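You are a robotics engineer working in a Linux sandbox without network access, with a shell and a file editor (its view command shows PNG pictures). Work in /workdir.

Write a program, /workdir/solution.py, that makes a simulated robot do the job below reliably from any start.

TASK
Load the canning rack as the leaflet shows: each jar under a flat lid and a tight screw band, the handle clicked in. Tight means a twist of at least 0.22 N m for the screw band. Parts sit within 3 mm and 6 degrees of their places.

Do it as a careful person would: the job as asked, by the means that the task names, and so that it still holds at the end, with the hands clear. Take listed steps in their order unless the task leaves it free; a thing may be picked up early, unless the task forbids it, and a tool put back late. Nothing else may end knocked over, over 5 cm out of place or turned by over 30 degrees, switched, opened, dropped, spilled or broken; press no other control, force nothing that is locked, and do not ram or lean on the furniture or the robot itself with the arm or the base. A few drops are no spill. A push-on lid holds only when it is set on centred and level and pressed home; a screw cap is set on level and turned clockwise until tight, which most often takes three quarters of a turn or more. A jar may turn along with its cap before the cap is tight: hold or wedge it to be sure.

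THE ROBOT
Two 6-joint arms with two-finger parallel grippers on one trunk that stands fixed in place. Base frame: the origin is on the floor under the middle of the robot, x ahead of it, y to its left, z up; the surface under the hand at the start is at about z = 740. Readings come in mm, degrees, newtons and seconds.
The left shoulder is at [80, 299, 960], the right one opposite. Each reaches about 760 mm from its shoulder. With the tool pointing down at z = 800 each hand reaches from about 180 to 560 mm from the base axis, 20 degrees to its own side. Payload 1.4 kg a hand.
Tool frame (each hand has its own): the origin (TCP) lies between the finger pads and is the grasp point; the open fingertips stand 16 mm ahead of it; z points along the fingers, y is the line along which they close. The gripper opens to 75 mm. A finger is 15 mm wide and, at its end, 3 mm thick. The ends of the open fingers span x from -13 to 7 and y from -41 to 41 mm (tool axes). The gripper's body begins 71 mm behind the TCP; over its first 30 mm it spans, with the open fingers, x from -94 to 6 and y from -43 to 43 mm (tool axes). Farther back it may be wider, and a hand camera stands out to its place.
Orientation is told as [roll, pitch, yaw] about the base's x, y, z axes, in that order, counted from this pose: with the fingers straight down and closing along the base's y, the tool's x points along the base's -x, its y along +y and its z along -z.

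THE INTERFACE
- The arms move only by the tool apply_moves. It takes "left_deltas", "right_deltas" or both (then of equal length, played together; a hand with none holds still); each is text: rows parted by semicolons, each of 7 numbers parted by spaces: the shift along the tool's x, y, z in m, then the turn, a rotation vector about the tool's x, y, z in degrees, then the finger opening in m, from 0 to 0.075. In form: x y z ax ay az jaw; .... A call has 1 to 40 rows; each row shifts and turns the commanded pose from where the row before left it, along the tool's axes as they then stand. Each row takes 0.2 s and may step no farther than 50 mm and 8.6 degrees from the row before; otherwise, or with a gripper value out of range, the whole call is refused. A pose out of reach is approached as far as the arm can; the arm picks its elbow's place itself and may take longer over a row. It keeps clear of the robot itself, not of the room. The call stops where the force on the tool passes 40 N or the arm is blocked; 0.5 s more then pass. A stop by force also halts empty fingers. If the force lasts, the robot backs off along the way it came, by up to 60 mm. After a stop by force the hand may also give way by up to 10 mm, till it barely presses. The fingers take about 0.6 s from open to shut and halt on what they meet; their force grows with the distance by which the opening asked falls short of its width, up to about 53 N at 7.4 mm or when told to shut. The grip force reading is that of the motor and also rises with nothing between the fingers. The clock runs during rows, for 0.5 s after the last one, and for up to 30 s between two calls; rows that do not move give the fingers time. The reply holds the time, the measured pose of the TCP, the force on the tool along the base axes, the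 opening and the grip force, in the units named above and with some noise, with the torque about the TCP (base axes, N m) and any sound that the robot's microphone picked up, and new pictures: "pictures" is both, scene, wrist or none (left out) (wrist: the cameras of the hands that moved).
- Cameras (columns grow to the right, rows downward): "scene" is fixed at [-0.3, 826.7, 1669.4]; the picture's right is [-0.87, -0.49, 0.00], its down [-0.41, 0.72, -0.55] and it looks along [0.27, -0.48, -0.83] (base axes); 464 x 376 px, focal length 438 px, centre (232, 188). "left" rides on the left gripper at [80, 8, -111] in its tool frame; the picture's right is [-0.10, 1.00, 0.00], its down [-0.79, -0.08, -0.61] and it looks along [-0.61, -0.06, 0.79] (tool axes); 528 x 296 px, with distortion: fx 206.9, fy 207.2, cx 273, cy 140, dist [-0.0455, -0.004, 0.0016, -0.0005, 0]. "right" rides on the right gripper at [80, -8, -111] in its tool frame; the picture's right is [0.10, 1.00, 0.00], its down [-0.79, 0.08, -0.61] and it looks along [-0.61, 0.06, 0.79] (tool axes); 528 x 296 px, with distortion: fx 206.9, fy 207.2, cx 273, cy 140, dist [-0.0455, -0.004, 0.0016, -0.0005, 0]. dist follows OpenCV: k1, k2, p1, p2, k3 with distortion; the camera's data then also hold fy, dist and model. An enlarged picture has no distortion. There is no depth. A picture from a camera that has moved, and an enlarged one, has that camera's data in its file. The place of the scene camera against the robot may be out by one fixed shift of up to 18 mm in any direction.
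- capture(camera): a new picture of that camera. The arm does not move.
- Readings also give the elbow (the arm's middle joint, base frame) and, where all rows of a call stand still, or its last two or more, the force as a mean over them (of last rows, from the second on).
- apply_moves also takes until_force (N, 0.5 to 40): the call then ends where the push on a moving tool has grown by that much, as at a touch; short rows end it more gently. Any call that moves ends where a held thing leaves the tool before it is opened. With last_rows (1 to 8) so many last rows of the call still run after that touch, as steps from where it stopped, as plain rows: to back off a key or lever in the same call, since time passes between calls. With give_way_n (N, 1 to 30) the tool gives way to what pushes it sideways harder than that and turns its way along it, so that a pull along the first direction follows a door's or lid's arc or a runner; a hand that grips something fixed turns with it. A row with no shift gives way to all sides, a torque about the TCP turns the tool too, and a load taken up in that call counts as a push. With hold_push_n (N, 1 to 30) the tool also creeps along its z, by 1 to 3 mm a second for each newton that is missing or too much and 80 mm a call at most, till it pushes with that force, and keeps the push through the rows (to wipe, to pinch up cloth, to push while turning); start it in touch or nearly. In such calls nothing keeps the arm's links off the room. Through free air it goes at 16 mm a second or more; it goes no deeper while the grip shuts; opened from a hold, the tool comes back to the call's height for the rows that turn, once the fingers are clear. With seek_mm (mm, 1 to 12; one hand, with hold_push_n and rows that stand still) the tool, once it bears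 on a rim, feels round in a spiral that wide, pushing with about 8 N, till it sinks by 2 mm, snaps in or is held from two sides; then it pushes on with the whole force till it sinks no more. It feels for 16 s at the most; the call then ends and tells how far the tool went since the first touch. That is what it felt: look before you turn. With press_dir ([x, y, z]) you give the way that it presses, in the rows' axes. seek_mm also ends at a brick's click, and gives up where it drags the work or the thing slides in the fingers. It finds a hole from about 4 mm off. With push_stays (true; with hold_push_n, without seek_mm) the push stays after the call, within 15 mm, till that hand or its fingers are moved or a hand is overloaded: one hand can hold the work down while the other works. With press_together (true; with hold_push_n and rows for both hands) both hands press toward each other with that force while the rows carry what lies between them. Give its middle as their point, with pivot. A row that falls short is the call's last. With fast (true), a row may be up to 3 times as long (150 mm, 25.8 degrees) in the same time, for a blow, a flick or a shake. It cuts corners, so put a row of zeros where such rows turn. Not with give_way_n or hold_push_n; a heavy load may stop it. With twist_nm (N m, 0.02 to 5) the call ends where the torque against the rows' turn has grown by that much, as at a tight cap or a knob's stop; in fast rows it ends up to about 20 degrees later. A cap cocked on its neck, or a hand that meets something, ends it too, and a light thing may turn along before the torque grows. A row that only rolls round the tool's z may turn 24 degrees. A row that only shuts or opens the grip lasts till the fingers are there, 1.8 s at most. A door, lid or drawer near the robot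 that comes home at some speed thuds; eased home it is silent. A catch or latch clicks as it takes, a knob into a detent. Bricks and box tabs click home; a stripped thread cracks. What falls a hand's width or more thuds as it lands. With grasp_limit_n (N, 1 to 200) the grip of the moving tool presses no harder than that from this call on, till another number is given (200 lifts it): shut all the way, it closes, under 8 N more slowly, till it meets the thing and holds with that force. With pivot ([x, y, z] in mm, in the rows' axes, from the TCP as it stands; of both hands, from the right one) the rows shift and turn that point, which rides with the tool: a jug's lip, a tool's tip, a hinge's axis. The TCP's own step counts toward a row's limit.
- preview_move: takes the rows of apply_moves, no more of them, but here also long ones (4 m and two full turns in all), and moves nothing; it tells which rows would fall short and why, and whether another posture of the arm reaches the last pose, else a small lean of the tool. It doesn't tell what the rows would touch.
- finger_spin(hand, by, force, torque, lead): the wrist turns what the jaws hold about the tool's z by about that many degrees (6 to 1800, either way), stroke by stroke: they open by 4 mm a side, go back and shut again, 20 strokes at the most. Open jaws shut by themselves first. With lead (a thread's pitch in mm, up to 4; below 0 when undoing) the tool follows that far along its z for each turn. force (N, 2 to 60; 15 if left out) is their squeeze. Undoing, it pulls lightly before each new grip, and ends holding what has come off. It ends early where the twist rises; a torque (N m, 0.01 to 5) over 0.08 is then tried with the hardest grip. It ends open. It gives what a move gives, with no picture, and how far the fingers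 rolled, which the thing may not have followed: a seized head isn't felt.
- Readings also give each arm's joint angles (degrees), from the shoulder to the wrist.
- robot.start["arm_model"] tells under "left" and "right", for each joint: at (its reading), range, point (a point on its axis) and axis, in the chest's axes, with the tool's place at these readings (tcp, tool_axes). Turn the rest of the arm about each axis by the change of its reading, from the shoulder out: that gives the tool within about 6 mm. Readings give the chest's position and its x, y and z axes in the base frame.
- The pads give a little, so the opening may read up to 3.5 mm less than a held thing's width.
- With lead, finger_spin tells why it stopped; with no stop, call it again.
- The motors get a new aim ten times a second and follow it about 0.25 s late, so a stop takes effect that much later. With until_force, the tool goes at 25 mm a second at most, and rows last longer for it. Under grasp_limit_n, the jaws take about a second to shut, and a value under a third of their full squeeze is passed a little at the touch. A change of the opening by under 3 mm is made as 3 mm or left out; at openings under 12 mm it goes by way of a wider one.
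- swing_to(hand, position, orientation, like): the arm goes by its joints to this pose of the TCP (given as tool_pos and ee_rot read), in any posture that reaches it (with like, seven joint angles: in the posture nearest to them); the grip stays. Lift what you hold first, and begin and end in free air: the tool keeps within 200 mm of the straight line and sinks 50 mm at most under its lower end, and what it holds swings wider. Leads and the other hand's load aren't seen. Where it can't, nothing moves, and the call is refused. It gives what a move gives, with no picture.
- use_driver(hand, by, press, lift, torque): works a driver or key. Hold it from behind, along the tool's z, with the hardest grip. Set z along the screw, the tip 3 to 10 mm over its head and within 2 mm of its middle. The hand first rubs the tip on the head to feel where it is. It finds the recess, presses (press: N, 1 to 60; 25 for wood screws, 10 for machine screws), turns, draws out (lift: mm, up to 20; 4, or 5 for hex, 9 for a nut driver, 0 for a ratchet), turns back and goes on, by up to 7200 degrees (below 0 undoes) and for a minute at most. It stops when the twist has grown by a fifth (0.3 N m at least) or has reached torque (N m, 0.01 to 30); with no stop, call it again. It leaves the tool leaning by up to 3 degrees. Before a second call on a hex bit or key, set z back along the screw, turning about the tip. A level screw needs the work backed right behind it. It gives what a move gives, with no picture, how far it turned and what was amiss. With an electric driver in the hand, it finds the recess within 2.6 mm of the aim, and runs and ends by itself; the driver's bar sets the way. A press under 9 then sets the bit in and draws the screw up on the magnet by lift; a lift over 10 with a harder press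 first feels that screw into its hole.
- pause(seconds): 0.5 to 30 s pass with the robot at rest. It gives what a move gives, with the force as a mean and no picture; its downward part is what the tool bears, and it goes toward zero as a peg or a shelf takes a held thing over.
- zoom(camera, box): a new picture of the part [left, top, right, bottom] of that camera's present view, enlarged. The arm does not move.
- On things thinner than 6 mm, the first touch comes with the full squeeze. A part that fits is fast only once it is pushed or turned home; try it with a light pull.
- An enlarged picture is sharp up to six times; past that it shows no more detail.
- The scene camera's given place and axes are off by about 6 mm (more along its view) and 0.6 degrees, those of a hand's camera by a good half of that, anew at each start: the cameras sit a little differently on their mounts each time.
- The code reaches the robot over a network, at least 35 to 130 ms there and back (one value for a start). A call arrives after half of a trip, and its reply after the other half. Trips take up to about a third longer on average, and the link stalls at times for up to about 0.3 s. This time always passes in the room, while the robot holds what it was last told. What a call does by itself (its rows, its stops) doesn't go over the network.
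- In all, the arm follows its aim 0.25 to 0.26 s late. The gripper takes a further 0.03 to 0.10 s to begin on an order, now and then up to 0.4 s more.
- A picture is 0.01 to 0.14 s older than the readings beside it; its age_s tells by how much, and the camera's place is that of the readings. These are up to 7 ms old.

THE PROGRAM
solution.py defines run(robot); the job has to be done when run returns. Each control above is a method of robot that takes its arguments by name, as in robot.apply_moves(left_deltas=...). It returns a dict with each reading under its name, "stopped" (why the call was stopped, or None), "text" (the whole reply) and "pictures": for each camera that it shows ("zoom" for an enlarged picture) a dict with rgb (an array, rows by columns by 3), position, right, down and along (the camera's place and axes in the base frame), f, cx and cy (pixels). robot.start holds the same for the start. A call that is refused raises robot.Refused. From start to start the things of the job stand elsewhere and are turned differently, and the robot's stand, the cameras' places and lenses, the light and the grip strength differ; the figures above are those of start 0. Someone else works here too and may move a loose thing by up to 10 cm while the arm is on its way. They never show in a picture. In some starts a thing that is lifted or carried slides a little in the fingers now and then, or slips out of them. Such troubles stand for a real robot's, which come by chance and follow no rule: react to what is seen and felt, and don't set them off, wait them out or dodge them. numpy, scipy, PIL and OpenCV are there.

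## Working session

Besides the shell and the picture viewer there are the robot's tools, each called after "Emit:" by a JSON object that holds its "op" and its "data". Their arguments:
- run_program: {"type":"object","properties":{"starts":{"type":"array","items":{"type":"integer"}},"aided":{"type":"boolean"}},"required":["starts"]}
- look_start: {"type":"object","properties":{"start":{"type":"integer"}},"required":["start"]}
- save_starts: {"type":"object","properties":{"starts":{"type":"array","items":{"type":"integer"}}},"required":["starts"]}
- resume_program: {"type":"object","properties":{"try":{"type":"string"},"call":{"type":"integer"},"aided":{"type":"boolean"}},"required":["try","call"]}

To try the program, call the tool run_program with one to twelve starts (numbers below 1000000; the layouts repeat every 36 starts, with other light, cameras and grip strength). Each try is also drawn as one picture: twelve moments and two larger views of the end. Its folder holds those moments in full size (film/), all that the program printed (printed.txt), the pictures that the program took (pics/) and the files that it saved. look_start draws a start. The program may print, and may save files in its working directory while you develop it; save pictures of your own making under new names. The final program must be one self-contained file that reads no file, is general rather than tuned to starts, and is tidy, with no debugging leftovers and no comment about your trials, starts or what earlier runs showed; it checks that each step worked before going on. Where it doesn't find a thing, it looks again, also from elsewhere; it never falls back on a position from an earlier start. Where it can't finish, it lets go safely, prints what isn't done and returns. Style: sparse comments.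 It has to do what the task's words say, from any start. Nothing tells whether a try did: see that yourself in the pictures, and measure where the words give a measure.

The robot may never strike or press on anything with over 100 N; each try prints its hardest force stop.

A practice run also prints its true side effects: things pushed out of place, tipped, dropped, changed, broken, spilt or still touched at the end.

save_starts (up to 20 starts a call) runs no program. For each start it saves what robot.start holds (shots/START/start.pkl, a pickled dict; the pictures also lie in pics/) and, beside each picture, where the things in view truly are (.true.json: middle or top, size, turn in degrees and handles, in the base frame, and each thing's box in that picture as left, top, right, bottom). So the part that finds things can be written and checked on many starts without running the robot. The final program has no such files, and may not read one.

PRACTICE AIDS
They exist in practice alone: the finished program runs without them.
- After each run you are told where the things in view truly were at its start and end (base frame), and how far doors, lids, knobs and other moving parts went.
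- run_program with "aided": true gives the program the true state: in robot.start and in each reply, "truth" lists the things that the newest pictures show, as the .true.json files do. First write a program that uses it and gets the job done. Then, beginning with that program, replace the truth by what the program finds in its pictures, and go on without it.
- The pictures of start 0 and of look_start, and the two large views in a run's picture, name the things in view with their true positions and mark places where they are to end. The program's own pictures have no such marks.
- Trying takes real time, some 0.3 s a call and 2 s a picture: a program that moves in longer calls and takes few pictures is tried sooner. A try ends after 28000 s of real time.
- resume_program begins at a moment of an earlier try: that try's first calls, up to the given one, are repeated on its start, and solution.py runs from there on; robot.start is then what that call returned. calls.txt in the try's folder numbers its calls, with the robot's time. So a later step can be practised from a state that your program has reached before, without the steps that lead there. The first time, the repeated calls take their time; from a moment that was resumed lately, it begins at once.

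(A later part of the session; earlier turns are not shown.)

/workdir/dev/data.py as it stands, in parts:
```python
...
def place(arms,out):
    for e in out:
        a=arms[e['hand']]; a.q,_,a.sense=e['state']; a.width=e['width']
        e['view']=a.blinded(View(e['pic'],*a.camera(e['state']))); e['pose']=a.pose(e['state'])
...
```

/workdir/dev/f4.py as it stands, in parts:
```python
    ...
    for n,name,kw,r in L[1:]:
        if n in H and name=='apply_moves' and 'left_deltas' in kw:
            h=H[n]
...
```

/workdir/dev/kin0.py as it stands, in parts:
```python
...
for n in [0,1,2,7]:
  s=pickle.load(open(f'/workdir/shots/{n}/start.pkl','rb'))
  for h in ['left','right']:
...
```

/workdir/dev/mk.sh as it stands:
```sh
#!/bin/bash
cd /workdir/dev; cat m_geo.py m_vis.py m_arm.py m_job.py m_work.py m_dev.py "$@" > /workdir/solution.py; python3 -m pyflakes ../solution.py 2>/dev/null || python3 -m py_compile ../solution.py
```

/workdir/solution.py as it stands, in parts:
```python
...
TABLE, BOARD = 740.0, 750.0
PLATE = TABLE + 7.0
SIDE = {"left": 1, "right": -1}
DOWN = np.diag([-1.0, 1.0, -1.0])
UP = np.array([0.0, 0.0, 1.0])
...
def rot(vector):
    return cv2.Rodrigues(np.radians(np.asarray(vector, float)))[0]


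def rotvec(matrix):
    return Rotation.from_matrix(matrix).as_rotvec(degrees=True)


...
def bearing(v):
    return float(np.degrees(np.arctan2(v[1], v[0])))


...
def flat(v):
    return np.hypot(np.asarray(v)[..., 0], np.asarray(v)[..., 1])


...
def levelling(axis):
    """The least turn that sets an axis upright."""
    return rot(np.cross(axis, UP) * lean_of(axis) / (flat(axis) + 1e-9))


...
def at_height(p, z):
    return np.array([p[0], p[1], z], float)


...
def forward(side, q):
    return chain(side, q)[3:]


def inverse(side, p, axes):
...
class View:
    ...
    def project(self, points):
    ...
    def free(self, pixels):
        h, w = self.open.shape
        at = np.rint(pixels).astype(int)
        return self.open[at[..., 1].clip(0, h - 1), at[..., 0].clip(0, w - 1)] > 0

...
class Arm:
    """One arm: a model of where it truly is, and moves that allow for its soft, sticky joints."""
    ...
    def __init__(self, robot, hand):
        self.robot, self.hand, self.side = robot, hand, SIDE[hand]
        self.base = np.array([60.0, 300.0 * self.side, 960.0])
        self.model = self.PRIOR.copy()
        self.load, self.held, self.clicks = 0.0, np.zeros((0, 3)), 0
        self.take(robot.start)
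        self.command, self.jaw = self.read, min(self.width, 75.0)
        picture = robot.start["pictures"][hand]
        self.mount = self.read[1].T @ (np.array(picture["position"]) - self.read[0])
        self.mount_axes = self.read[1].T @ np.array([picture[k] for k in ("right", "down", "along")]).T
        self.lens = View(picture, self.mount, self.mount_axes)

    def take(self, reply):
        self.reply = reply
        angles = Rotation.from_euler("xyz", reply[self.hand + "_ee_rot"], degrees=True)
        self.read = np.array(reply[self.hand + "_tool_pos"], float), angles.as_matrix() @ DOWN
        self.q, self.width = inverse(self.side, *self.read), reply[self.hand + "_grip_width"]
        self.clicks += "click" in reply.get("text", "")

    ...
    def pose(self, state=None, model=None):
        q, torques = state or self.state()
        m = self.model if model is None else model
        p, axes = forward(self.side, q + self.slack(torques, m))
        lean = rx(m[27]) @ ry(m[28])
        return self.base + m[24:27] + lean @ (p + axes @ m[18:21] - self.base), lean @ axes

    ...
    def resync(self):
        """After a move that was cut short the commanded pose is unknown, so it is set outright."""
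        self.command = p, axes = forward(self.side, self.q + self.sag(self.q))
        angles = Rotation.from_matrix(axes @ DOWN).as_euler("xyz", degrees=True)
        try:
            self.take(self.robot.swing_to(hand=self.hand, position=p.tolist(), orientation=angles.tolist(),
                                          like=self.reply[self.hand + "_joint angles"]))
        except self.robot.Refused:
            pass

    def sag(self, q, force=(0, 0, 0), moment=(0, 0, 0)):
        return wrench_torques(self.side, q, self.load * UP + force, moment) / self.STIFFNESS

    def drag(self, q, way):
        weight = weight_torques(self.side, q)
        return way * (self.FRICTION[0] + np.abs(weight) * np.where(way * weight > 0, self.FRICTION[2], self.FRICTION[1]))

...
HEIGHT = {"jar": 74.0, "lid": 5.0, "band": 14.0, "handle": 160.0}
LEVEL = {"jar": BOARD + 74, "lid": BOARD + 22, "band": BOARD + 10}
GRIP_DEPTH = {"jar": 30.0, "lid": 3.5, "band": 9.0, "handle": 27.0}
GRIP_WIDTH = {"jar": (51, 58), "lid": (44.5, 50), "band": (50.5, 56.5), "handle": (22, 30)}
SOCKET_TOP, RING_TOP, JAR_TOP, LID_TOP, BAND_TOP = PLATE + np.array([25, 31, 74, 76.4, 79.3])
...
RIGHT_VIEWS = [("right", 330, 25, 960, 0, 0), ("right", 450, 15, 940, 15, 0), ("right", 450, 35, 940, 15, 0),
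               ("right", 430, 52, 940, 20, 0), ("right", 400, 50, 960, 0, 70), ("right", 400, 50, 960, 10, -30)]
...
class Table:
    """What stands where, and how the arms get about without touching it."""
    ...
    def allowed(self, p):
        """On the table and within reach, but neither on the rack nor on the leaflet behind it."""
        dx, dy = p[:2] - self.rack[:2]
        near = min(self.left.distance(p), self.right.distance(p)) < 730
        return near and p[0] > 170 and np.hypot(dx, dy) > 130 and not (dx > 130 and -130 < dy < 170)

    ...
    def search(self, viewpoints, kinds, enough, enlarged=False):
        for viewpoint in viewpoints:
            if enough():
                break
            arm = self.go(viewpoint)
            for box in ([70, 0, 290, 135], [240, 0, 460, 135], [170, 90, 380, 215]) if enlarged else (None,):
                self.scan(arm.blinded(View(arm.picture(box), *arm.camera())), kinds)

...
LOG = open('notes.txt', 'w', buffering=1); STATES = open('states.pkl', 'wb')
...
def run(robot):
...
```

```bash
cd /workdir/dev; cat > mock.py <<'E'
"""Kinematic stand-in for the robot with perfect eyes: catches logic and reach errors."""
import sys,os,json,glob,pickle,io,time
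import numpy as np
os.makedirs('/tmp/mock',exist_ok=True); os.chdir('/tmp/mock')
exec(compile(open('/workdir/solution.py').read(),'/workdir/solution.py','exec'))
class W: pass
def layout(s):
    T={}
    for f in glob.glob(f'/workdir/shots/{s}/pics/*.true.json'):
        d=json.load(open(f)); d=d if isinstance(d,list) else d.get('things',d)
        for t in d: T[t['name'],tuple(t['centre'])]=t
    rng=np.random.default_rng(s); W.things=[]
    for t in T.values():
        c=np.array(t['centre'],float)
        if 'rack' in t['name']: W.rack=np.r_[c[:2],t['yaw']%60]
        elif 'jelly' in t['name']: W.things.append(dict(kind='jar',top=c+(37*UP if t['tilt']<30 else [0,37,0]),axis=UP if t['tilt']<30 else np.array([0,1.,0])))
        elif 'lid' in t['name']: W.things.append(dict(kind='lid',top=c+2.3*UP,axis=UP))
        elif 'band' in t['name']: W.things.append(dict(kind='band',top=c+7*UP,axis=UP))
    lids=np.mean([t['top'] for t in W.things if t['kind']=='lid'],0); jars=np.mean([t['top'] for t in W.things if t['kind']=='jar'],0)
    for kind,n,c,z,sp in (('band',3,lids+[210,0,0],764,(70,110,0)),('handle',1,jars+[130,-110,0],911,(40,30,0))):
        while n:
            p=at_height(c,z)+rng.uniform(-1,1,3)*sp
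            if min(flat(p-t['top']) for t in W.things)>(60 if kind=='band' else 62-rng.random()*10): W.things.append(dict(kind=kind,top=p,axis=UP)); n-=1
class Robot:
    class Refused(Exception): pass
    def __init__(s,n):
        s.start=pickle.load(open(f'/workdir/shots/{n}/start.pkl','rb')); s.clock=0; s.calls=0; s.held=None
        s.arms={h:Arm(s,h) for h in SIDE}
        for a in s.arms.values(): a.tw=0
    def reply(s,**k):
        r=dict(stopped=None,text='',clock=s.clock,pictures={},**k)
        for h,a in s.arms.items():
            p,x=forward(a.side,a.q); r[h+'_tool_pos']=p; r[h+'_ee_rot']=Rotation.from_matrix(x@DOWN).as_euler('xyz',degrees=True)
            r[h+'_grip_width']=a.width; r[h+'_force']=np.zeros(3); r[h+'_torque']=np.array([0,0,.6*(abs(x[2,1])>.2)]); r[h+'_joint angles']=[0]*7
        if s.held and s.held[0]['kind']=='handle' and s.held[0]['top'][2]<925 and flat(s.held[0]['top'][:2]-W.rack[:2])<9: r['text']='heard: click'
        return r
    def swing_to(s,hand,position,orientation,like):
        s.arms[hand].command=np.array(position),Rotation.from_euler('xyz',orientation,degrees=True).as_matrix()@DOWN; return s.reply()
    def apply_moves(s,pictures,**k):
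        h='left' if 'left_deltas' in k else 'right'; a=s.arms[h]; s.calls+=1; s.clock+=.6
        for row in k[h+'_deltas'].split(';'):
            v=np.array(row.split(),float); p,x=a.command; a.command=p+x@v[:3]*1000,x@rot(v[3:6]); s.clock+=.2
            assert np.linalg.norm(v[:3])<=.05 and np.linalg.norm(v[3:6])<=8.6
            load=(s.held is not None and s.held[0]['kind']=='jar')*2.5; a.load=load; c=inverse(a.side,*a.command)-a.sag(a.q); old=a.pose()[1]
            a.q=np.clip(a.q,c-a.drag(a.q,1)*1.1,c-a.drag(a.q,-1)*1.1); p,x=a.pose()
            if s.held and s.held[3]==h:
                t=s.held[0]
                if 'thread' in t: t['thread']+=max(0,-rotvec(x@old.T)[2]); t['top'][2]=BAND_TOP+max(0,5-t['thread']/100)
                else: t['top'],t['axis']=p+x@s.held[1],x@s.held[2]
            if v[6]==0 and a.width>60:
                near=[t for t in W.things if np.linalg.norm(t['top']-t['axis']*min(GRIP_DEPTH[t['kind']]-8,30)-p)<22]
                t=max(near,key=lambda t:t['top'][2]) if near else None
                a.width=np.mean(GRIP_WIDTH[t['kind']]) if t else 0; s.held=t and (t,(t['top']-p)@x,t['axis']@x,h)
            elif v[6]>0:
                if s.held and s.held[3]==h:
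                    t=s.held[0]; s.held=None; inrack=flat(t['top'][:2]-W.rack[:2])<110
                    if t['kind']!='handle':
                        if t['axis'][2]>.8: t['axis']=UP; t['top'][2]={'jar':JAR_TOP,'lid':LID_TOP,'band':t['top'][2] if 'thread' in t else BAND_TOP+5}[t['kind']] if inrack else {'jar':824,'lid':772,'band':764}[t['kind']]
                        else: t['top'][2]=778
                    if inrack and t['kind']=='band':
                        t.setdefault('thread',0); t['top'][:2]=min((u['top'] for u in W.things if u['kind']=='jar'),key=lambda q:flat(q-t['top']))[:2]
                a.width=v[6]*1000
        return s.reply()
    def capture(s,camera): s.clock+=.1; return dict(pictures={camera:s.start['pictures'][camera]})
    def zoom(s,camera,box): s.clock+=.1; return dict(pictures={'zoom':s.start['pictures'][camera]})
def near(kind,g,within,lying=False):
    c=[t for t in W.things if t['kind']==kind and (t['axis'][2]<.5)==lying and np.linalg.norm((t['top']-37*t['axis']*lying-g)*[1,1,.5])<within+6]
    return c[0] if c else None
def measure(view,kind,g,within=12,depth=6,axes=None):
    t=near(kind,g,within); return (t['top'].copy(),levelling(t['axis']).T,1.) if t else (g,np.eye(3),0.)
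def coloured_like(*a): return True
def measure_knob(view,g,within=12,depth=4):
    t=near('handle',g,within); return (1.,t['top'].copy()) if t else (0.,g)
def measure_lying(view,g,within=12):
    t=near('jar',g,within,True); return (1.,t['top']-37*t['axis'],bearing(t['axis'])) if t else (0.,g,0)
def vis(view,kind,allowed,lying=False): return [t for t in W.things if t['kind']==kind and (t['axis'][2]<.5)==lying and allowed(t['top']) and view.free(view.project(t['top'])) and flat(t['top']-view.p)<350]
def find_round(view,kind,z,allowed): return [(.8,t['top'].copy()) for t in vis(view,kind,allowed)]
def find_knob(view,allowed): return find_round(view,'handle',0,allowed)
def find_lying(view,allowed): return [(.8,t['top']-37*t['axis'],bearing(t['axis'])) for t in vis(view,'jar',allowed,True)]
def track_rack(view,rack,within,turn): return W.rack,PLATE,15
def measure_socket(view,g): return at_height(W.rack,SOCKET_TOP),1.
def measure_rod(view,tip,axis): return tip,1.
def cal(self): self.rack=W.rack.copy()
def calr(self): self.search(RIGHT_VIEWS[:4],('lid','band'),lambda:False)
Table.calibrate_left,Table.calibrate_right=cal,calr
for n in map(int,sys.argv[1:]):
    layout(n); r=Robot(n); t=time.time()
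    if 'LOG' in globals(): LOG.write(f'######## {n}\n')
    run(r)
    print(n,'clock %.0f calls %d cpu %.0f'%(r.clock,r.calls,time.time()-t),'in rack',{k:sum(t['kind']==k and flat(t['top'][:2]-W.rack[:2])<95 for t in W.things) for k in ('jar','lid','band','handle')},flush=True)
E
python3 mock.py 6 2; grep -v -E "travel|scan|things|cal |wedge |land|wiggle" /tmp/mock/notes.txt | head -70 | cut -c1-200
```

```text
handle (<__main__.Job object at 0x7f993fb77770>,) KeyError('handle')
6 clock 187 calls 86 cpu 1 in rack {'jar': np.int64(1), 'lid': np.int64(1), 'band': np.int64(1), 'handle': np.int64(0)}
handle (<__main__.Job object at 0x7f993e318690>,) KeyError('handle')
2 clock 192 calls 88 cpu 2 in rack {'jar': np.int64(1), 'lid': np.int64(1), 'band': np.int64(1), 'handle': np.int64(0)}
######## 6
0 0s == prepare
20 25s == load_jar 4
23 31s locate jar [471.0 621.0 824.0] 1.00 0.00 True
23 31s pick jar [471.0 621.0 824.0] (5.00 37.99 15)
25 34s at [-0.05 0.50 1.44]
26 35s width 54.50
29 43s hold [-5.0 -0.0 -12.2] [-5.0 -0.4 -12.2] 1.00 [0.04 0.08 0.00]
30 43s track 15 [0.00 0.00 0.00] 747.00
31 45s over ring [-0.2 -0.1 8.0]
32 47s in ring [-0.5 -0.9 -13.0]
33 49s down [-0.1 -0.1 -3.0]
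36 52s locate jar [464.2 100.7 821.0] 1.00 0.00 True
36 52s == load_lid 4
38 55s locate lid [402.0 -200.0 772.3] 1.00 0.00 True
38 55s pick lid [402.0 -200.0 772.3] (20.00 -55.63 30)
42 61s at [1.20 0.65 0.58]
43 61s width 47.25
46 66s hold [1.7 -0.0 12.9] [1.7 -1.4 12.9] 1.00 [-0.43 0.46 0.00]
46 66s target jar [464.2 100.7 821.0] [0.06 -0.13 0.00] 1.00 [0.00 0.00 0.00]
51 73s lid at 3.92 [-0.3 0.1 -1.8]
54 76s locate lid [463.9 100.8 823.4] 1.00 0.00 True
54 76s lid off ([-0.3 0.1 2.4] 0.00)
54 76s == load_band 4
56 79s locate band [575.3 -144.5 764.0] 1.00 0.00 True
56 79s pick band [575.3 -144.5 764.0] (74.27 -40.78 46)
60 85s at [1.03 1.02 0.50]
61 85s width 53.50
64 91s hold [-3.0 -0.0 9.5] [-3.0 -1.5 9.5] 1.00 [-0.58 -0.18 0.00]
64 91s target lid [463.9 100.8 823.4] [-0.23 -0.04 -0.00] 1.00 [0.00 0.00 0.00]
70 99s band at [-3.4 0.7 -7.3]
71 103s stroke 145.00 [-1.5 9.4 -23.4] [0.00 0.00 0.00]
73 105s strokes 5 190.00
75 112s locate band [464.2 100.7 831.3] 1.00 0.00 True
75 112s band height 5.00
76 114s regrip [0.19 -0.19 1.12]
78 121s stroke 190.00 [-23.2 5.8 -39.9] [0.00 0.00 0.00]
82 129s locate band [464.2 100.7 829.3] 1.00 0.00 True
82 129s band height 3.04
83 131s regrip [0.17 -0.26 1.13]
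85 138s stroke 190.00 [-23.3 5.8 -39.8] [0.00 0.00 0.00]
89 147s locate band [464.2 100.7 827.4] 1.00 0.00 True
89 147s band height 1.07
90 149s regrip [0.17 -0.27 1.12]
92 156s stroke 190.00 [-23.4 5.9 -39.8] [0.00 0.00 0.00]
96 164s locate band [464.2 100.7 826.3] 1.00 0.00 True
96 164s band height 0.00
97 168s regrip [0.14 0.37 0.94]
98 169s before 
103 176s after 
105 178s locate band [464.2 100.7 826.3] 1.00 0.00 True
105 178s tight ([0.06 -0.13 0.00] 0.00)
105 178s == handle
107 181s locate handle [483.2 389.0 911.0] 1.00
107 181s pick handle [483.2 389.0 911.0] (0.00 11.87 10)
109 184s at [0.3 -0.3 2.6]
110 185s width 26.00
111 187s EXC Traceback (most recent call last):
  File "/workdir/solution.py", line 1706, in guarded
    try: f(*a); return True
         ~^^^^
  File "/workdir/solution.py", line 1711, in handle
    job.fetch('handle', job.socket() + 170 * UP); hold = job.hold
    ~~~~~~~~~^^^^^^^^^^^^^^^^^^^^^^^^^^^^^^^^^^^
  File "/workdir/solution.py", line 1267, in fetch
    if not self.pick(arm, thing, TILTS if options else tilts):
           ~~~~~~~~~^^^^^^^^^^^^^^^^^^^^^^^^^^^^^^^^^^^^^^^^^
  File "/workdir/solution.py", line 1186, in pick
    if thing.place[2] > LEVEL[kind] - 5 + 6 * (kind == "band") and thing.lean < 3 and kind != "handle":
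                        ~~~~~^^^^^^
```

```bash
cd /workdir/dev; python3 - <<'E'
s=open('m_work.py').read()
s=s.replace('''if thing.place[2] > LEVEL[kind] - 5 + 6 * (kind == "band") and thing.lean < 3 and kind != "handle":''','''if kind != "handle" and thing.place[2] > BOARD + HEIGHT[kind] - 4 and thing.lean < 3:''')
open('m_work.py','w').write(s)
E
./mk.sh t4.py; python3 mock.py 2 13 6 9 12 17; grep -E "EXC|Error" /tmp/mock/notes.txt; wc -l ../solution.py
```

```text
2 clock 222 calls 107 cpu 2 in rack {'jar': np.int64(1), 'lid': np.int64(1), 'band': np.int64(1), 'handle': np.int64(0)}
13 clock 209 calls 101 cpu 1 in rack {'jar': np.int64(1), 'lid': np.int64(1), 'band': np.int64(1), 'handle': np.int64(1)}
6 clock 208 calls 100 cpu 2 in rack {'jar': np.int64(1), 'lid': np.int64(1), 'band': np.int64(1), 'handle': np.int64(1)}
9 clock 214 calls 104 cpu 2 in rack {'jar': np.int64(1), 'lid': np.int64(1), 'band': np.int64(1), 'handle': np.int64(1)}
12 clock 207 calls 98 cpu 2 in rack {'jar': np.int64(1), 'lid': np.int64(1), 'band': np.int64(1), 'handle': np.int64(1)}
17 clock 200 calls 99 cpu 1 in rack {'jar': np.int64(1), 'lid': np.int64(1), 'band': np.int64(1), 'handle': np.int64(1)}
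1754 ../solution.py
```

Emit:
{"op": "run_program", "data": {"starts": [2,13,6,9,12,17], "aided": true}}

```text
start 2: the program ran to its end; ended at 311 s after 216 calls; force stops 0; side effects: rack handle is still touched; picture: runs/020_start2/film.png
truly, at the start (base frame, mm): canning rack middle [579.0, 256.0, 759.0], turned 96.0 degrees; filled jelly jar middle [380.0, 559.0, 787.0], turned -67.0 degrees; flat jar lid middle [368.0, 30.0, 770.0], turned 180.0 degrees; filled jelly jar middle [509.0, 549.0, 787.0], turned -74.0 degrees; flat jar lid middle [368.0, -60.0, 770.0], turned 180.0 degrees; filled jelly jar middle [383.0, 461.0, 787.0], turned -80.0 degrees; flat jar lid middle [368.0, -150.0, 770.0], turned 180.0 degrees; filled jelly jar middle [559.0, 662.0, 787.0], turned -119.0 degrees; flat jar lid middle [452.0, 30.0, 770.0], turned 180.0 degrees; filled jelly jar middle [454.0, 639.0, 787.0], turned 2.0 degrees; flat jar lid middle [452.0, -60.0, 770.0], turned 180.0 degrees; filled jelly jar middle [520.0, 446.0, 787.0], turned -121.0 degrees; flat jar lid middle [452.0, -150.0, 770.0], turned 180.0 degrees; screw band middle [412.0, 36.0, 757.0], turned 41.0 degrees; screw band middle [516.0, -29.0, 757.0], turned -95.0 degrees; screw band middle [407.0, -143.0, 757.0], turned 140.0 degrees
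truly, at the end (base frame, mm): canning rack middle [579.0, 256.0, 759.0], turned 96.0 degrees; filled jelly jar middle [380.0, 559.0, 787.0], turned -67.0 degrees; flat jar lid middle [368.0, 30.0, 770.0], turned 180.0 degrees; filled jelly jar middle [509.0, 549.0, 787.0], turned -74.0 degrees; flat jar lid middle [368.0, -60.0, 770.0], turned 180.0 degrees; filled jelly jar middle [383.0, 461.0, 787.0], turned -80.0 degrees; flat jar lid middle [368.0, -150.0, 770.0], turned 180.0 degrees; filled jelly jar middle [502.0, 292.0, 784.0], turned 134.0 degrees; flat jar lid middle [452.0, 30.0, 770.0], turned 180.0 degrees; filled jelly jar middle [454.0, 639.0, 787.0], turned 2.0 degrees; flat jar lid middle [452.0, -60.0, 770.0], turned 180.0 degrees; filled jelly jar middle [520.0, 446.0, 787.0], turned -121.0 degrees; flat jar lid middle [502.0, 292.0, 821.0], turned 21.0 degrees; screw band middle [412.0, 36.0, 757.0], turned 41.0 degrees; screw band middle [516.0, -29.0, 757.0], turned -95.0 degrees; screw band middle [407.0, -143.0, 757.0], turned 140.0 degrees
handle (<<run_path>.Job object at 0x7f7aa7db5a90>,) Failed('the left arm stopped: stopped in row 3 (left hand): the arm was blocked; the commanded pose is now the measured one')

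start 13: the program ran to its end; ended at 233 s after 162 calls; force stops 0; side effects: none; picture: runs/020_start13/film.png
truly, at the start (base frame, mm): canning rack middle [343.0, 194.0, 759.0], turned 165.0 degrees; filled jelly jar middle [261.0, 614.0, 787.0], turned -80.0 degrees; flat jar lid middle [268.0, -20.0, 770.0], turned 180.0 degrees; filled jelly jar middle [263.0, 503.0, 787.0], turned 156.0 degrees; flat jar lid middle [268.0, -110.0, 770.0], turned 180.0 degrees; filled jelly jar middle [306.0, 413.0, 787.0], turned -78.0 degrees; flat jar lid middle [268.0, -200.0, 770.0], turned 180.0 degrees; filled jelly jar middle [369.0, 593.0, 787.0], turned 128.0 degrees; flat jar lid middle [352.0, -20.0, 770.0], turned 180.0 degrees; filled jelly jar middle [403.0, 507.0, 787.0], turned 22.0 degrees; flat jar lid middle [352.0, -110.0, 770.0], turned 180.0 degrees; filled jelly jar middle [406.0, 417.0, 787.0], turned 72.0 degrees; flat jar lid middle [352.0, -200.0, 770.0], turned 180.0 degrees; screw band middle [276.0, -154.0, 757.0], turned 117.0 degrees; screw band middle [411.0, -132.0, 757.0], turned -26.0 degrees; screw band middle [401.0, -18.0, 757.0], turned 12.0 degrees
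truly, at the end (base frame, mm): canning rack middle [343.0, 194.0, 759.0], turned 165.0 degrees; filled jelly jar middle [261.0, 614.0, 787.0], turned -80.0 degrees; flat jar lid middle [268.0, -20.0, 770.0], turned 180.0 degrees; filled jelly jar middle [263.0, 503.0, 787.0], turned 156.0 degrees; flat jar lid middle [268.0, -110.0, 770.0], turned 180.0 degrees; filled jelly jar middle [306.0, 413.0, 787.0], turned -78.0 degrees; flat jar lid middle [268.0, -200.0, 770.0], turned 180.0 degrees; filled jelly jar middle [402.0, 255.0, 784.0], turned 37.0 degrees; flat jar lid middle [352.0, -20.0, 770.0], turned 180.0 degrees; filled jelly jar middle [403.0, 507.0, 787.0], turned 22.0 degrees; flat jar lid middle [352.0, -110.0, 770.0], turned 180.0 degrees; filled jelly jar middle [406.0, 417.0, 787.0], turned 72.0 degrees; flat jar lid middle [473.0, 237.0, 746.0], turned 127.0 degrees; screw band middle [276.0, -154.0, 757.0], turned 117.0 degrees; screw band middle [411.0, -132.0, 757.0], turned -26.0 degrees; screw band middle [401.0, -18.0, 757.0], turned 12.0 degrees
load_band (0,) Failed('the band does not show on its jar')
handle (<<run_path>.Job object at 0x7fe982df52b0>,) Failed('no handle could be brought within reach')

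start 6: the program ran to its end; ended at 266 s after 177 calls; force stops 0; side effects: none; picture: runs/020_start6/film.png
truly, at the start (base frame, mm): canning rack middle [476.0, 185.0, 759.0], turned -98.0 degrees; filled jelly jar middle [298.0, 604.0, 787.0], turned -38.0 degrees; flat jar lid middle [318.0, -20.0, 770.0], turned 180.0 degrees; filled jelly jar middle [331.0, 497.0, 787.0], turned -132.0 degrees; flat jar lid middle [318.0, -110.0, 770.0], turned 180.0 degrees; filled jelly jar middle [300.0, 394.0, 787.0], turned 84.0 degrees; flat jar lid middle [318.0, -200.0, 770.0], turned 180.0 degrees; filled jelly jar middle [471.0, 621.0, 787.0], turned -55.0 degrees; flat jar lid middle [402.0, -20.0, 770.0], turned 180.0 degrees; filled jelly jar middle [431.0, 493.0, 787.0], turned 18.0 degrees; flat jar lid middle [402.0, -110.0, 770.0], turned 180.0 degrees; filled jelly jar middle [427.0, 403.0, 787.0], turned 68.0 degrees; flat jar lid middle [402.0, -200.0, 770.0], turned 180.0 degrees; screw band middle [550.0, -11.0, 757.0], turned 14.0 degrees; screw band middle [443.0, -114.0, 757.0], turned -59.0 degrees; screw band middle [486.0, -200.0, 757.0], turned 180.0 degrees
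truly, at the end (base frame, mm): canning rack middle [476.0, 185.0, 759.0], turned -98.0 degrees; filled jelly jar middle [298.0, 604.0, 787.0], turned -38.0 degrees; flat jar lid middle [318.0, -20.0, 770.0], turned -180.0 degrees; filled jelly jar middle [331.0, 497.0, 787.0], turned -132.0 degrees; flat jar lid middle [318.0, -110.0, 770.0], turned -180.0 degrees; filled jelly jar middle [300.0, 394.0, 787.0], turned 84.0 degrees; flat jar lid middle [318.0, -200.0, 770.0], turned -180.0 degrees; filled jelly jar middle [463.0, 99.0, 784.0], turned -168.0 degrees; flat jar lid middle [402.0, -20.0, 770.0], turned -180.0 degrees; filled jelly jar middle [431.0, 493.0, 787.0], turned 18.0 degrees; flat jar lid middle [402.0, -110.0, 770.0], turned -180.0 degrees; filled jelly jar middle [427.0, 403.0, 787.0], turned 68.0 degrees; flat jar lid middle [464.0, 99.0, 821.0], turned -122.0 degrees; screw band middle [550.0, -11.0, 757.0], turned 14.0 degrees; screw band middle [443.0, -114.0, 757.0], turned -59.0 degrees; screw band middle [469.0, 103.0, 823.0], turned -78.0 degrees
load_band (4,) Failed('the band does not show on its jar')

start 9: the program ran to its end; ended at 240 s after 160 calls; force stops 0; side effects: none; picture: runs/020_start9/film.png
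truly, at the start (base frame, mm): canning rack middle [435.0, 257.0, 759.0], turned 88.0 degrees; filled jelly jar middle [362.0, 687.0, 787.0], turned -71.0 degrees; flat jar lid middle [312.0, 36.0, 770.0], turned 176.0 degrees; filled jelly jar middle [324.0, 588.0, 787.0], turned 58.0 degrees; flat jar lid middle [306.0, -54.0, 770.0], turned 176.0 degrees; filled jelly jar middle [327.0, 456.0, 787.0], turned 58.0 degrees; flat jar lid middle [301.0, -144.0, 770.0], turned 176.0 degrees; filled jelly jar middle [514.0, 659.0, 787.0], turned 54.0 degrees; flat jar lid middle [396.0, 30.0, 770.0], turned 176.0 degrees; filled jelly jar middle [506.0, 549.0, 787.0], turned 19.0 degrees; flat jar lid middle [390.0, -60.0, 770.0], turned 176.0 degrees; filled jelly jar middle [440.0, 460.0, 787.0], turned 70.0 degrees; flat jar lid middle [384.0, -149.0, 770.0], turned 176.0 degrees; screw band middle [480.0, 25.0, 757.0], turned 176.0 degrees; screw band middle [474.0, -65.0, 757.0], turned 176.0 degrees; screw band middle [342.0, -145.0, 757.0], turned 173.0 degrees
truly, at the end (base frame, mm): canning rack middle [435.0, 257.0, 759.0], turned 88.0 degrees; filled jelly jar middle [362.0, 687.0, 787.0], turned -71.0 degrees; flat jar lid middle [312.0, 36.0, 770.0], turned 176.0 degrees; filled jelly jar middle [324.0, 588.0, 787.0], turned 58.0 degrees; flat jar lid middle [306.0, -54.0, 770.0], turned 176.0 degrees; filled jelly jar middle [327.0, 456.0, 787.0], turned 58.0 degrees; flat jar lid middle [301.0, -144.0, 770.0], turned 176.0 degrees; filled jelly jar middle [361.0, 301.0, 784.0], turned 163.0 degrees; flat jar lid middle [396.0, 30.0, 770.0], turned 176.0 degrees; filled jelly jar middle [449.0, 477.0, 778.0], turned -172.0 degrees; flat jar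 lid middle [390.0, -60.0, 770.0], turned 176.0 degrees; filled jelly jar middle [377.0, 384.0, 769.0], turned 161.0 degrees; flat jar lid middle [358.0, 310.0, 823.0], turned -86.0 degrees; screw band middle [480.0, 25.0, 757.0], turned 176.0 degrees; screw band middle [474.0, -65.0, 757.0], turned 176.0 degrees; screw band middle [342.0, -145.0, 757.0], turned 173.0 degrees
load_band (2,) Failed('the band does not show on its jar')

start 12: the program ran to its end; ended at 133 s after 91 calls; force stops 0; side effects: rack handle is still touched; picture: runs/020_start12/film.png
truly, at the start (base frame, mm): canning rack middle [470.0, 189.0, 759.0], turned -168.0 degrees; filled jelly jar middle [394.0, 623.0, 787.0], turned -178.0 degrees; flat jar lid middle [368.0, -20.0, 770.0], turned 180.0 degrees; filled jelly jar middle [393.0, 499.0, 787.0], turned -127.0 degrees; flat jar lid middle [368.0, -110.0, 770.0], turned 180.0 degrees; filled jelly jar middle [398.0, 410.0, 787.0], turned -77.0 degrees; flat jar lid middle [368.0, -200.0, 770.0], turned 180.0 degrees; filled jelly jar middle [487.0, 595.0, 787.0], turned -27.0 degrees; flat jar lid middle [452.0, -20.0, 770.0], turned 180.0 degrees; filled jelly jar middle [520.0, 507.0, 787.0], turned 93.0 degrees; flat jar lid middle [452.0, -110.0, 770.0], turned 180.0 degrees; filled jelly jar middle [498.0, 416.0, 787.0], turned 73.0 degrees; flat jar lid middle [452.0, -200.0, 770.0], turned 180.0 degrees; screw band middle [509.0, -7.0, 757.0], turned 106.0 degrees; screw band middle [612.0, -3.0, 757.0], turned 76.0 degrees; screw band middle [517.0, -169.0, 757.0], turned 175.0 degrees
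truly, at the end (base frame, mm): canning rack middle [469.0, 189.0, 759.0], turned -168.0 degrees; filled jelly jar middle [394.0, 623.0, 787.0], turned -178.0 degrees; flat jar lid middle [368.0, -20.0, 770.0], turned 180.0 degrees; filled jelly jar middle [393.0, 499.0, 787.0], turned -127.0 degrees; flat jar lid middle [368.0, -110.0, 770.0], turned 180.0 degrees; filled jelly jar middle [398.0, 410.0, 787.0], turned -77.0 degrees; flat jar lid middle [368.0, -200.0, 770.0], turned 180.0 degrees; filled jelly jar middle [477.0, 568.0, 787.0], turned -25.0 degrees; flat jar lid middle [452.0, -20.0, 770.0], turned 180.0 degrees; filled jelly jar middle [520.0, 507.0, 787.0], turned 93.0 degrees; flat jar lid middle [452.0, -110.0, 770.0], turned 180.0 degrees; filled jelly jar middle [498.0, 416.0, 787.0], turned 73.0 degrees; flat jar lid middle [452.0, -200.0, 770.0], turned 180.0 degrees; screw band middle [509.0, -7.0, 757.0], turned 106.0 degrees; screw band middle [612.0, -3.0, 757.0], turned 76.0 degrees; screw band middle [517.0, -169.0, 757.0], turned 175.0 degrees
load_jar (1,) Failed('the left arm stopped: stopped in row 8 (left hand): the held thing left the tool; the commanded pose is now the measured one')
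handle (<<run_path>.Job object at 0x7f0f8d7fd2b0>,) Failed('the left arm stopped: stopped in row 4 (left hand): the arm was blocked; the commanded pose is now the measured one')

start 17: the program ran to its end; ended at 295 s after 203 calls; force stops 0; side effects: none; picture: runs/020_start17/film.png
truly, at the start (base frame, mm): canning rack middle [385.0, 292.0, 759.0], turned -79.0 degrees; filled jelly jar middle [290.0, 690.0, 787.0], turned 180.0 degrees; flat jar lid middle [244.0, 80.0, 770.0], turned 180.0 degrees; filled jelly jar middle [290.0, 600.0, 787.0], turned -130.0 degrees; flat jar lid middle [244.0, -10.0, 770.0], turned 180.0 degrees; filled jelly jar middle [298.0, 491.0, 787.0], turned 119.0 degrees; flat jar lid middle [244.0, -100.0, 770.0], turned 180.0 degrees; filled jelly jar middle [377.0, 723.0, 787.0], turned 174.0 degrees; flat jar lid middle [328.0, 80.0, 770.0], turned 180.0 degrees; filled jelly jar middle [451.0, 577.0, 787.0], turned -21.0 degrees; flat jar lid middle [328.0, -10.0, 770.0], turned 180.0 degrees; filled jelly jar middle [410.0, 486.0, 787.0], turned 73.0 degrees; flat jar lid middle [328.0, -100.0, 770.0], turned 180.0 degrees; screw band middle [403.0, 99.0, 757.0], turned -9.0 degrees; screw band middle [375.0, -95.0, 757.0], turned 129.0 degrees; screw band middle [255.0, -54.0, 757.0], turned -2.0 degrees
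truly, at the end (base frame, mm): canning rack middle [405.0, 268.0, 759.0], turned -94.0 degrees; filled jelly jar middle [290.0, 690.0, 787.0], turned 180.0 degrees; flat jar lid middle [244.0, 80.0, 770.0], turned 180.0 degrees; filled jelly jar middle [290.0, 600.0, 787.0], turned -130.0 degrees; flat jar lid middle [244.0, -10.0, 770.0], turned 180.0 degrees; filled jelly jar middle [298.0, 491.0, 787.0], turned 119.0 degrees; flat jar lid middle [244.0, -100.0, 770.0], turned 180.0 degrees; filled jelly jar middle [327.0, 232.0, 784.0], turned -65.0 degrees; flat jar lid middle [328.0, 80.0, 770.0], turned 180.0 degrees; filled jelly jar middle [451.0, 577.0, 787.0], turned -21.0 degrees; flat jar lid middle [328.0, -10.0, 770.0], turned 180.0 degrees; filled jelly jar middle [410.0, 486.0, 787.0], turned 73.0 degrees; flat jar lid middle [327.0, 232.0, 821.0], turned 11.0 degrees; screw band middle [403.0, 99.0, 757.0], turned -9.0 degrees; screw band middle [375.0, -95.0, 757.0], turned 129.0 degrees; screw band middle [255.0, -54.0, 757.0], turned -2.0 degrees
```

```bash
cd /workdir/runs; for s in 2 13; do echo "#### $s"; grep -v -E "travel|scan|things|cal |width" 020_start$s/notes.txt | cut -c1-210; done
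```

```text
#### 2
0 0s == prepare
46 66s == load_jar 2
49 76s locate jar [563.6 661.3 821.9] 0.81 0.00 True
51 79s locate jar [559.9 662.5 822.7] 0.89 0.00 True
51 79s pick jar [559.9 662.5 822.7] (25.39 35.66 34)
53 82s at [-0.3 1.1 3.0]
57 90s hold [-11.5 -0.0 -7.3] [-4.7 1.9 -14.5] 0.49 [-0.10 -0.29 -0.00]
58 90s track 13 [-2.3 0.9 -0.0] 745.97
61 94s over ring [1.3 -0.0 9.6]
62 96s in ring [1.9 -0.2 -10.5]
63 98s down [2.9 -0.7 -0.5]
66 102s locate jar [501.6 289.1 819.7] 0.97 0.00 True
66 102s == load_lid 2
68 105s locate lid [447.3 -151.6 770.7] 0.99 0.23 True
68 105s pick lid [447.3 -151.6 770.7] (20.00 -48.92 30)
76 116s at [0.00 0.82 0.13]
80 123s hold [0.8 -0.0 12.9] [-0.6 -0.3 13.6] 1.02 [0.51 -0.11 -0.00]
80 123s target jar [501.8 288.7 819.4] [2.5 -1.3 -0.6] 0.93 [0.00 -0.00 0.00]
88 133s lid at 4.42 [-1.5 -0.3 -1.6]
91 137s lid at 4.42 [-0.59 -0.95 -0.84]
99 146s lid at 4.42 [-1.6 -0.9 -0.0]
102 150s locate lid [500.3 288.4 822.6] 1.00 0.22 True
102 150s lid off ([-1.4 -0.3 3.2] 0.22)
102 150s == load_band 2
104 153s locate band [616.1 28.7 763.1] 0.98 0.25 True
106 155s locate band [616.9 29.0 764.3] 0.99 0.39 True
106 155s pick band [616.9 29.0 764.3] (24.00 -26.00 34)
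111 161s at [0.15 0.05 1.24]
115 169s hold [-1.2 0.0 9.0] [-0.8 -0.1 9.6] 0.99 [-0.10 -0.22 0.00]
115 169s target lid [501.0 289.5 822.0] [1.8 -0.4 -0.4] 1.00 [0.09 0.35 0.00]
119 174s band at [0.6 -1.6 1.4]
124 180s band at [0.00 0.32 1.19]
125 185s stroke 145.00 [1.2 0.5 4.8] [0.16 -0.10 0.08]
127 188s strokes 5 190.00
129 194s locate band [503.1 291.1 830.4] 0.99 0.44 True
129 194s band height 5.14
130 196s regrip [-1.41 -0.61 -1.03]
132 203s stroke 190.00 [-2.3 -0.4 -1.4] [0.10 -0.23 0.08]
136 212s locate band [501.9 291.3 828.1] 0.99 0.46 True
136 212s band height 2.85
137 213s regrip [-0.17 0.03 -0.93]
139 221s stroke 190.00 [-0.32 -1.43 -0.76] [0.14 -0.22 0.08]
143 230s locate band [502.2 291.3 825.6] 1.00 0.37 True
143 230s band height 0.34
143 230s wedge plan 5 1 80.00
144 233s regrip [0.93 -0.90 1.17]
146 235s before (jar (502 291 784 180 0) band (412 36 757 41 0) rel -139.00 rack (579 256 759 96 0))
149 238s wedge -14.00 12.07 0.10 [-0.10 0.05 0.11] (1.80 -1.10 9.50) (jar (501 286 788 167 14) band (412 36 757 41 0) rel -126.00 rack (579 256 759 96 0))
151 239s wedge -18.00 13.51 0.08 [-0.11 0.07 0.10] (2.80 -0.10 10.30) (jar (501 286 788 163 14) band (412 36 757 41 0) rel -122.00 rack (579 256 759 96 0))
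153 240s wedge -22.00 14.16 0.01 [-0.12 0.11 0.04] (2.60 -1.60 9.20) (jar (501 286 789 159 15) band (412 36 757 41 0) rel -118.00 rack (579 256 759 96 0))
155 242s wedge -26.00 15.24 0.09 [-0.13 0.03 0.10] (2.10 -2.90 9.20) (jar (500 286 789 155 17) band (412 36 757 41 0) rel -114.00 rack (579 256 759 96 0))
157 243s wedge -30.00 16.62 0.26 [-0.45 0.24 0.31] (2.70 -1.40 10.30) (jar (499 286 789 154 18) band (412 36 757 41 0) rel -113.00 rack (579 256 759 96 0))
159 244s wedge -34.00 17.80 0.44 [-0.60 0.25 0.48] (2.20 -1.90 10.10) (jar (499 286 789 153 18) band (412 36 757 41 0) rel -112.00 rack (579 256 759 96 0))
161 246s wedge -38.00 18.33 0.61 [-0.56 0.23 0.63] (2.20 -0.30 10.20) (jar (499 286 789 153 18) band (412 36 757 41 0) rel -112.00 rack (579 256 759 96 0))
165 250s after (jar (502 292 784 134 0) band (412 36 757 41 0) rel -93.00 rack (579 256 759 96 0))
167 252s locate band [501.2 291.4 825.6] 0.89 0.65 True
167 252s tight ([2.0 1.5 0.3] 0.65)
167 252s == handle
169 256s locate handle [605.3 460.7 908.9] 0.58
171 258s locate handle [605.3 461.0 909.5] 0.71
171 258s pick handle [605.3 461.0 909.5] (20.00 16.42 30)
175 263s at [-0.65 -0.49 -0.80]
177 266s tilt 30 [-11.5 0.0 -8.1] [-0.50 0.00 -0.87]
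179 269s track 10 [1.9 -0.8 -0.1] 746.77
180 269s socket [-3.7 -3.9 0.0] 0.29
182 271s socket [-4.0 -4.0 0.0] 0.00
182 271s rod [-0.4 -1.9 -0.0] 0.45
189 279s land [0.00 0.00 0.00] [-0.7 -1.2 -2.2] (-0.70 0.60 2.10)
191 280s    wiggle [0.6 -1.1 -2.7] (-2.20 0.80 6.60)
199 290s land [0.00 0.00 0.00] [0.2 0.6 -2.1] (-1.10 0.40 2.80)
201 292s    wiggle [1.3 0.1 -2.7] (-1.60 0.50 5.80)
209 302s land [0.80 0.00 0.00] [1.7 0.0 -4.4] (0.90 0.80 0.60)
210 303s    wiggle [-7.1 0.2 -24.3] (1.10 0.00 2.70)
211 304s push 8 [-3.0 0.7 -24.8] (1.70 0.00 8.80) 0 0.59
212 !! apply_moves None ['heard: snap']
212 306s push 14 [2.7 -0.7 -27.7] (-0.20 -0.50 15.30) 0 0.99
213 308s push 20 [3.6 -1.5 -30.6] (-1.10 -0.30 22.40) 0 0.29
214 309s push 26 [2.9 -1.9 -36.0] (-0.50 -0.10 28.60) 0 0.19
215 !! apply_moves stopped in row 3 (left hand): the arm was blocked; the commanded pose is now the measured one ['stops so far: 1', 'stopped in row 3 (left hand): the arm was blocked; the commanded pose is now
216 !! swing_to None ['stops so far: 1']
216 311s EXC the left arm stopped: stopped in row 3 (left hand): the arm was blocked; the commanded pose is now the measured one
216 311s end
#### 13
0 0s == prepare
44 62s == load_jar 0
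47 71s locate jar [370.9 594.3 826.3] 0.96 0.00 True
49 72s locate jar [371.4 594.6 825.6] 0.94 0.00 True
49 72s pick jar [371.4 594.6 825.6] (0.00 43.43 10)
51 75s at [1.4 1.2 2.3]
55 82s hold [-1.6 0.0 -12.4] [-0.8 -0.0 -14.3] 0.91 [-0.43 0.38 0.00]
56 82s track 16 [0.39 0.31 -0.08] 746.22
60 88s over ring [0.8 -0.7 8.3]
61 90s in ring [0.4 -0.6 -11.4]
62 91s down [0.05 0.67 0.75]
65 95s locate jar [406.6 252.9 818.4] 0.96 0.00 True
65 95s == load_lid 0
67 99s locate lid [350.8 -202.2 771.3] 1.00 2.27 True
67 99s pick lid [350.8 -202.2 771.3] (15.00 -59.71 25)
75 109s at [-0.30 1.00 1.26]
79 116s hold [6.1 -0.0 16.1] [1.7 0.0 14.4] 0.90 [0.21 0.48 -0.00]
79 116s target jar [407.4 252.9 817.8] [2.6 -0.2 -2.4] 0.95 [0.00 0.00 0.00]
82 120s lid at 2.39 [2.9 -0.5 5.1]
88 128s lid at 2.39 [-0.12 -1.37 0.22]
91 131s lid at 2.39 [0.53 -0.00 -0.01]
94 134s locate lid [407.4 252.6 822.0] 1.00 0.18 True
94 134s lid off ([-0.0 -0.3 4.2] 0.18)
94 134s == load_band 0
96 139s locate band [485.5 -199.3 762.1] 1.00 0.23 True
96 139s pick band [485.5 -199.3 762.1] (31.00 -49.17 41)
102 146s at [-0.63 -0.05 -1.08]
106 154s hold [-3.9 -0.0 8.2] [-4.9 0.1 8.2] 0.95 [-0.01 0.34 -0.00]
106 154s target lid [407.9 254.0 822.3] [3.1 0.9 -0.3] 0.98 [-0.54 0.11 0.00]
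112 162s band at [0.3 -0.7 3.3]
113 166s stroke 145.00 [10.7 -21.5 8.7] [-0.07 0.08 0.13]
115 168s strokes 5 190.00
117 175s locate band [402.8 253.5 819.0] 0.73 7.84 False
120 182s track 22 [-1.03 -0.47 0.02] 746.83
122 184s review 0 3 1
122 184s EXC the band does not show on its jar
122 184s == handle
124 187s locate handle [531.8 419.7 907.5] 0.20
128 192s locate handle [532.0 421.2 907.3] 0.22
132 196s locate handle [531.2 422.9 908.1] 0.32
140 206s locate handle [530.8 420.3 908.1] 0.25
144 211s locate handle [532.2 421.7 907.5] 0.22
148 215s locate handle [531.8 421.7 907.5] 0.20
156 226s locate handle [531.9 418.7 907.7] 0.34
160 231s locate handle [531.2 421.7 908.1] 0.30
162 233s EXC no handle could be brought within reach
162 233s end
```

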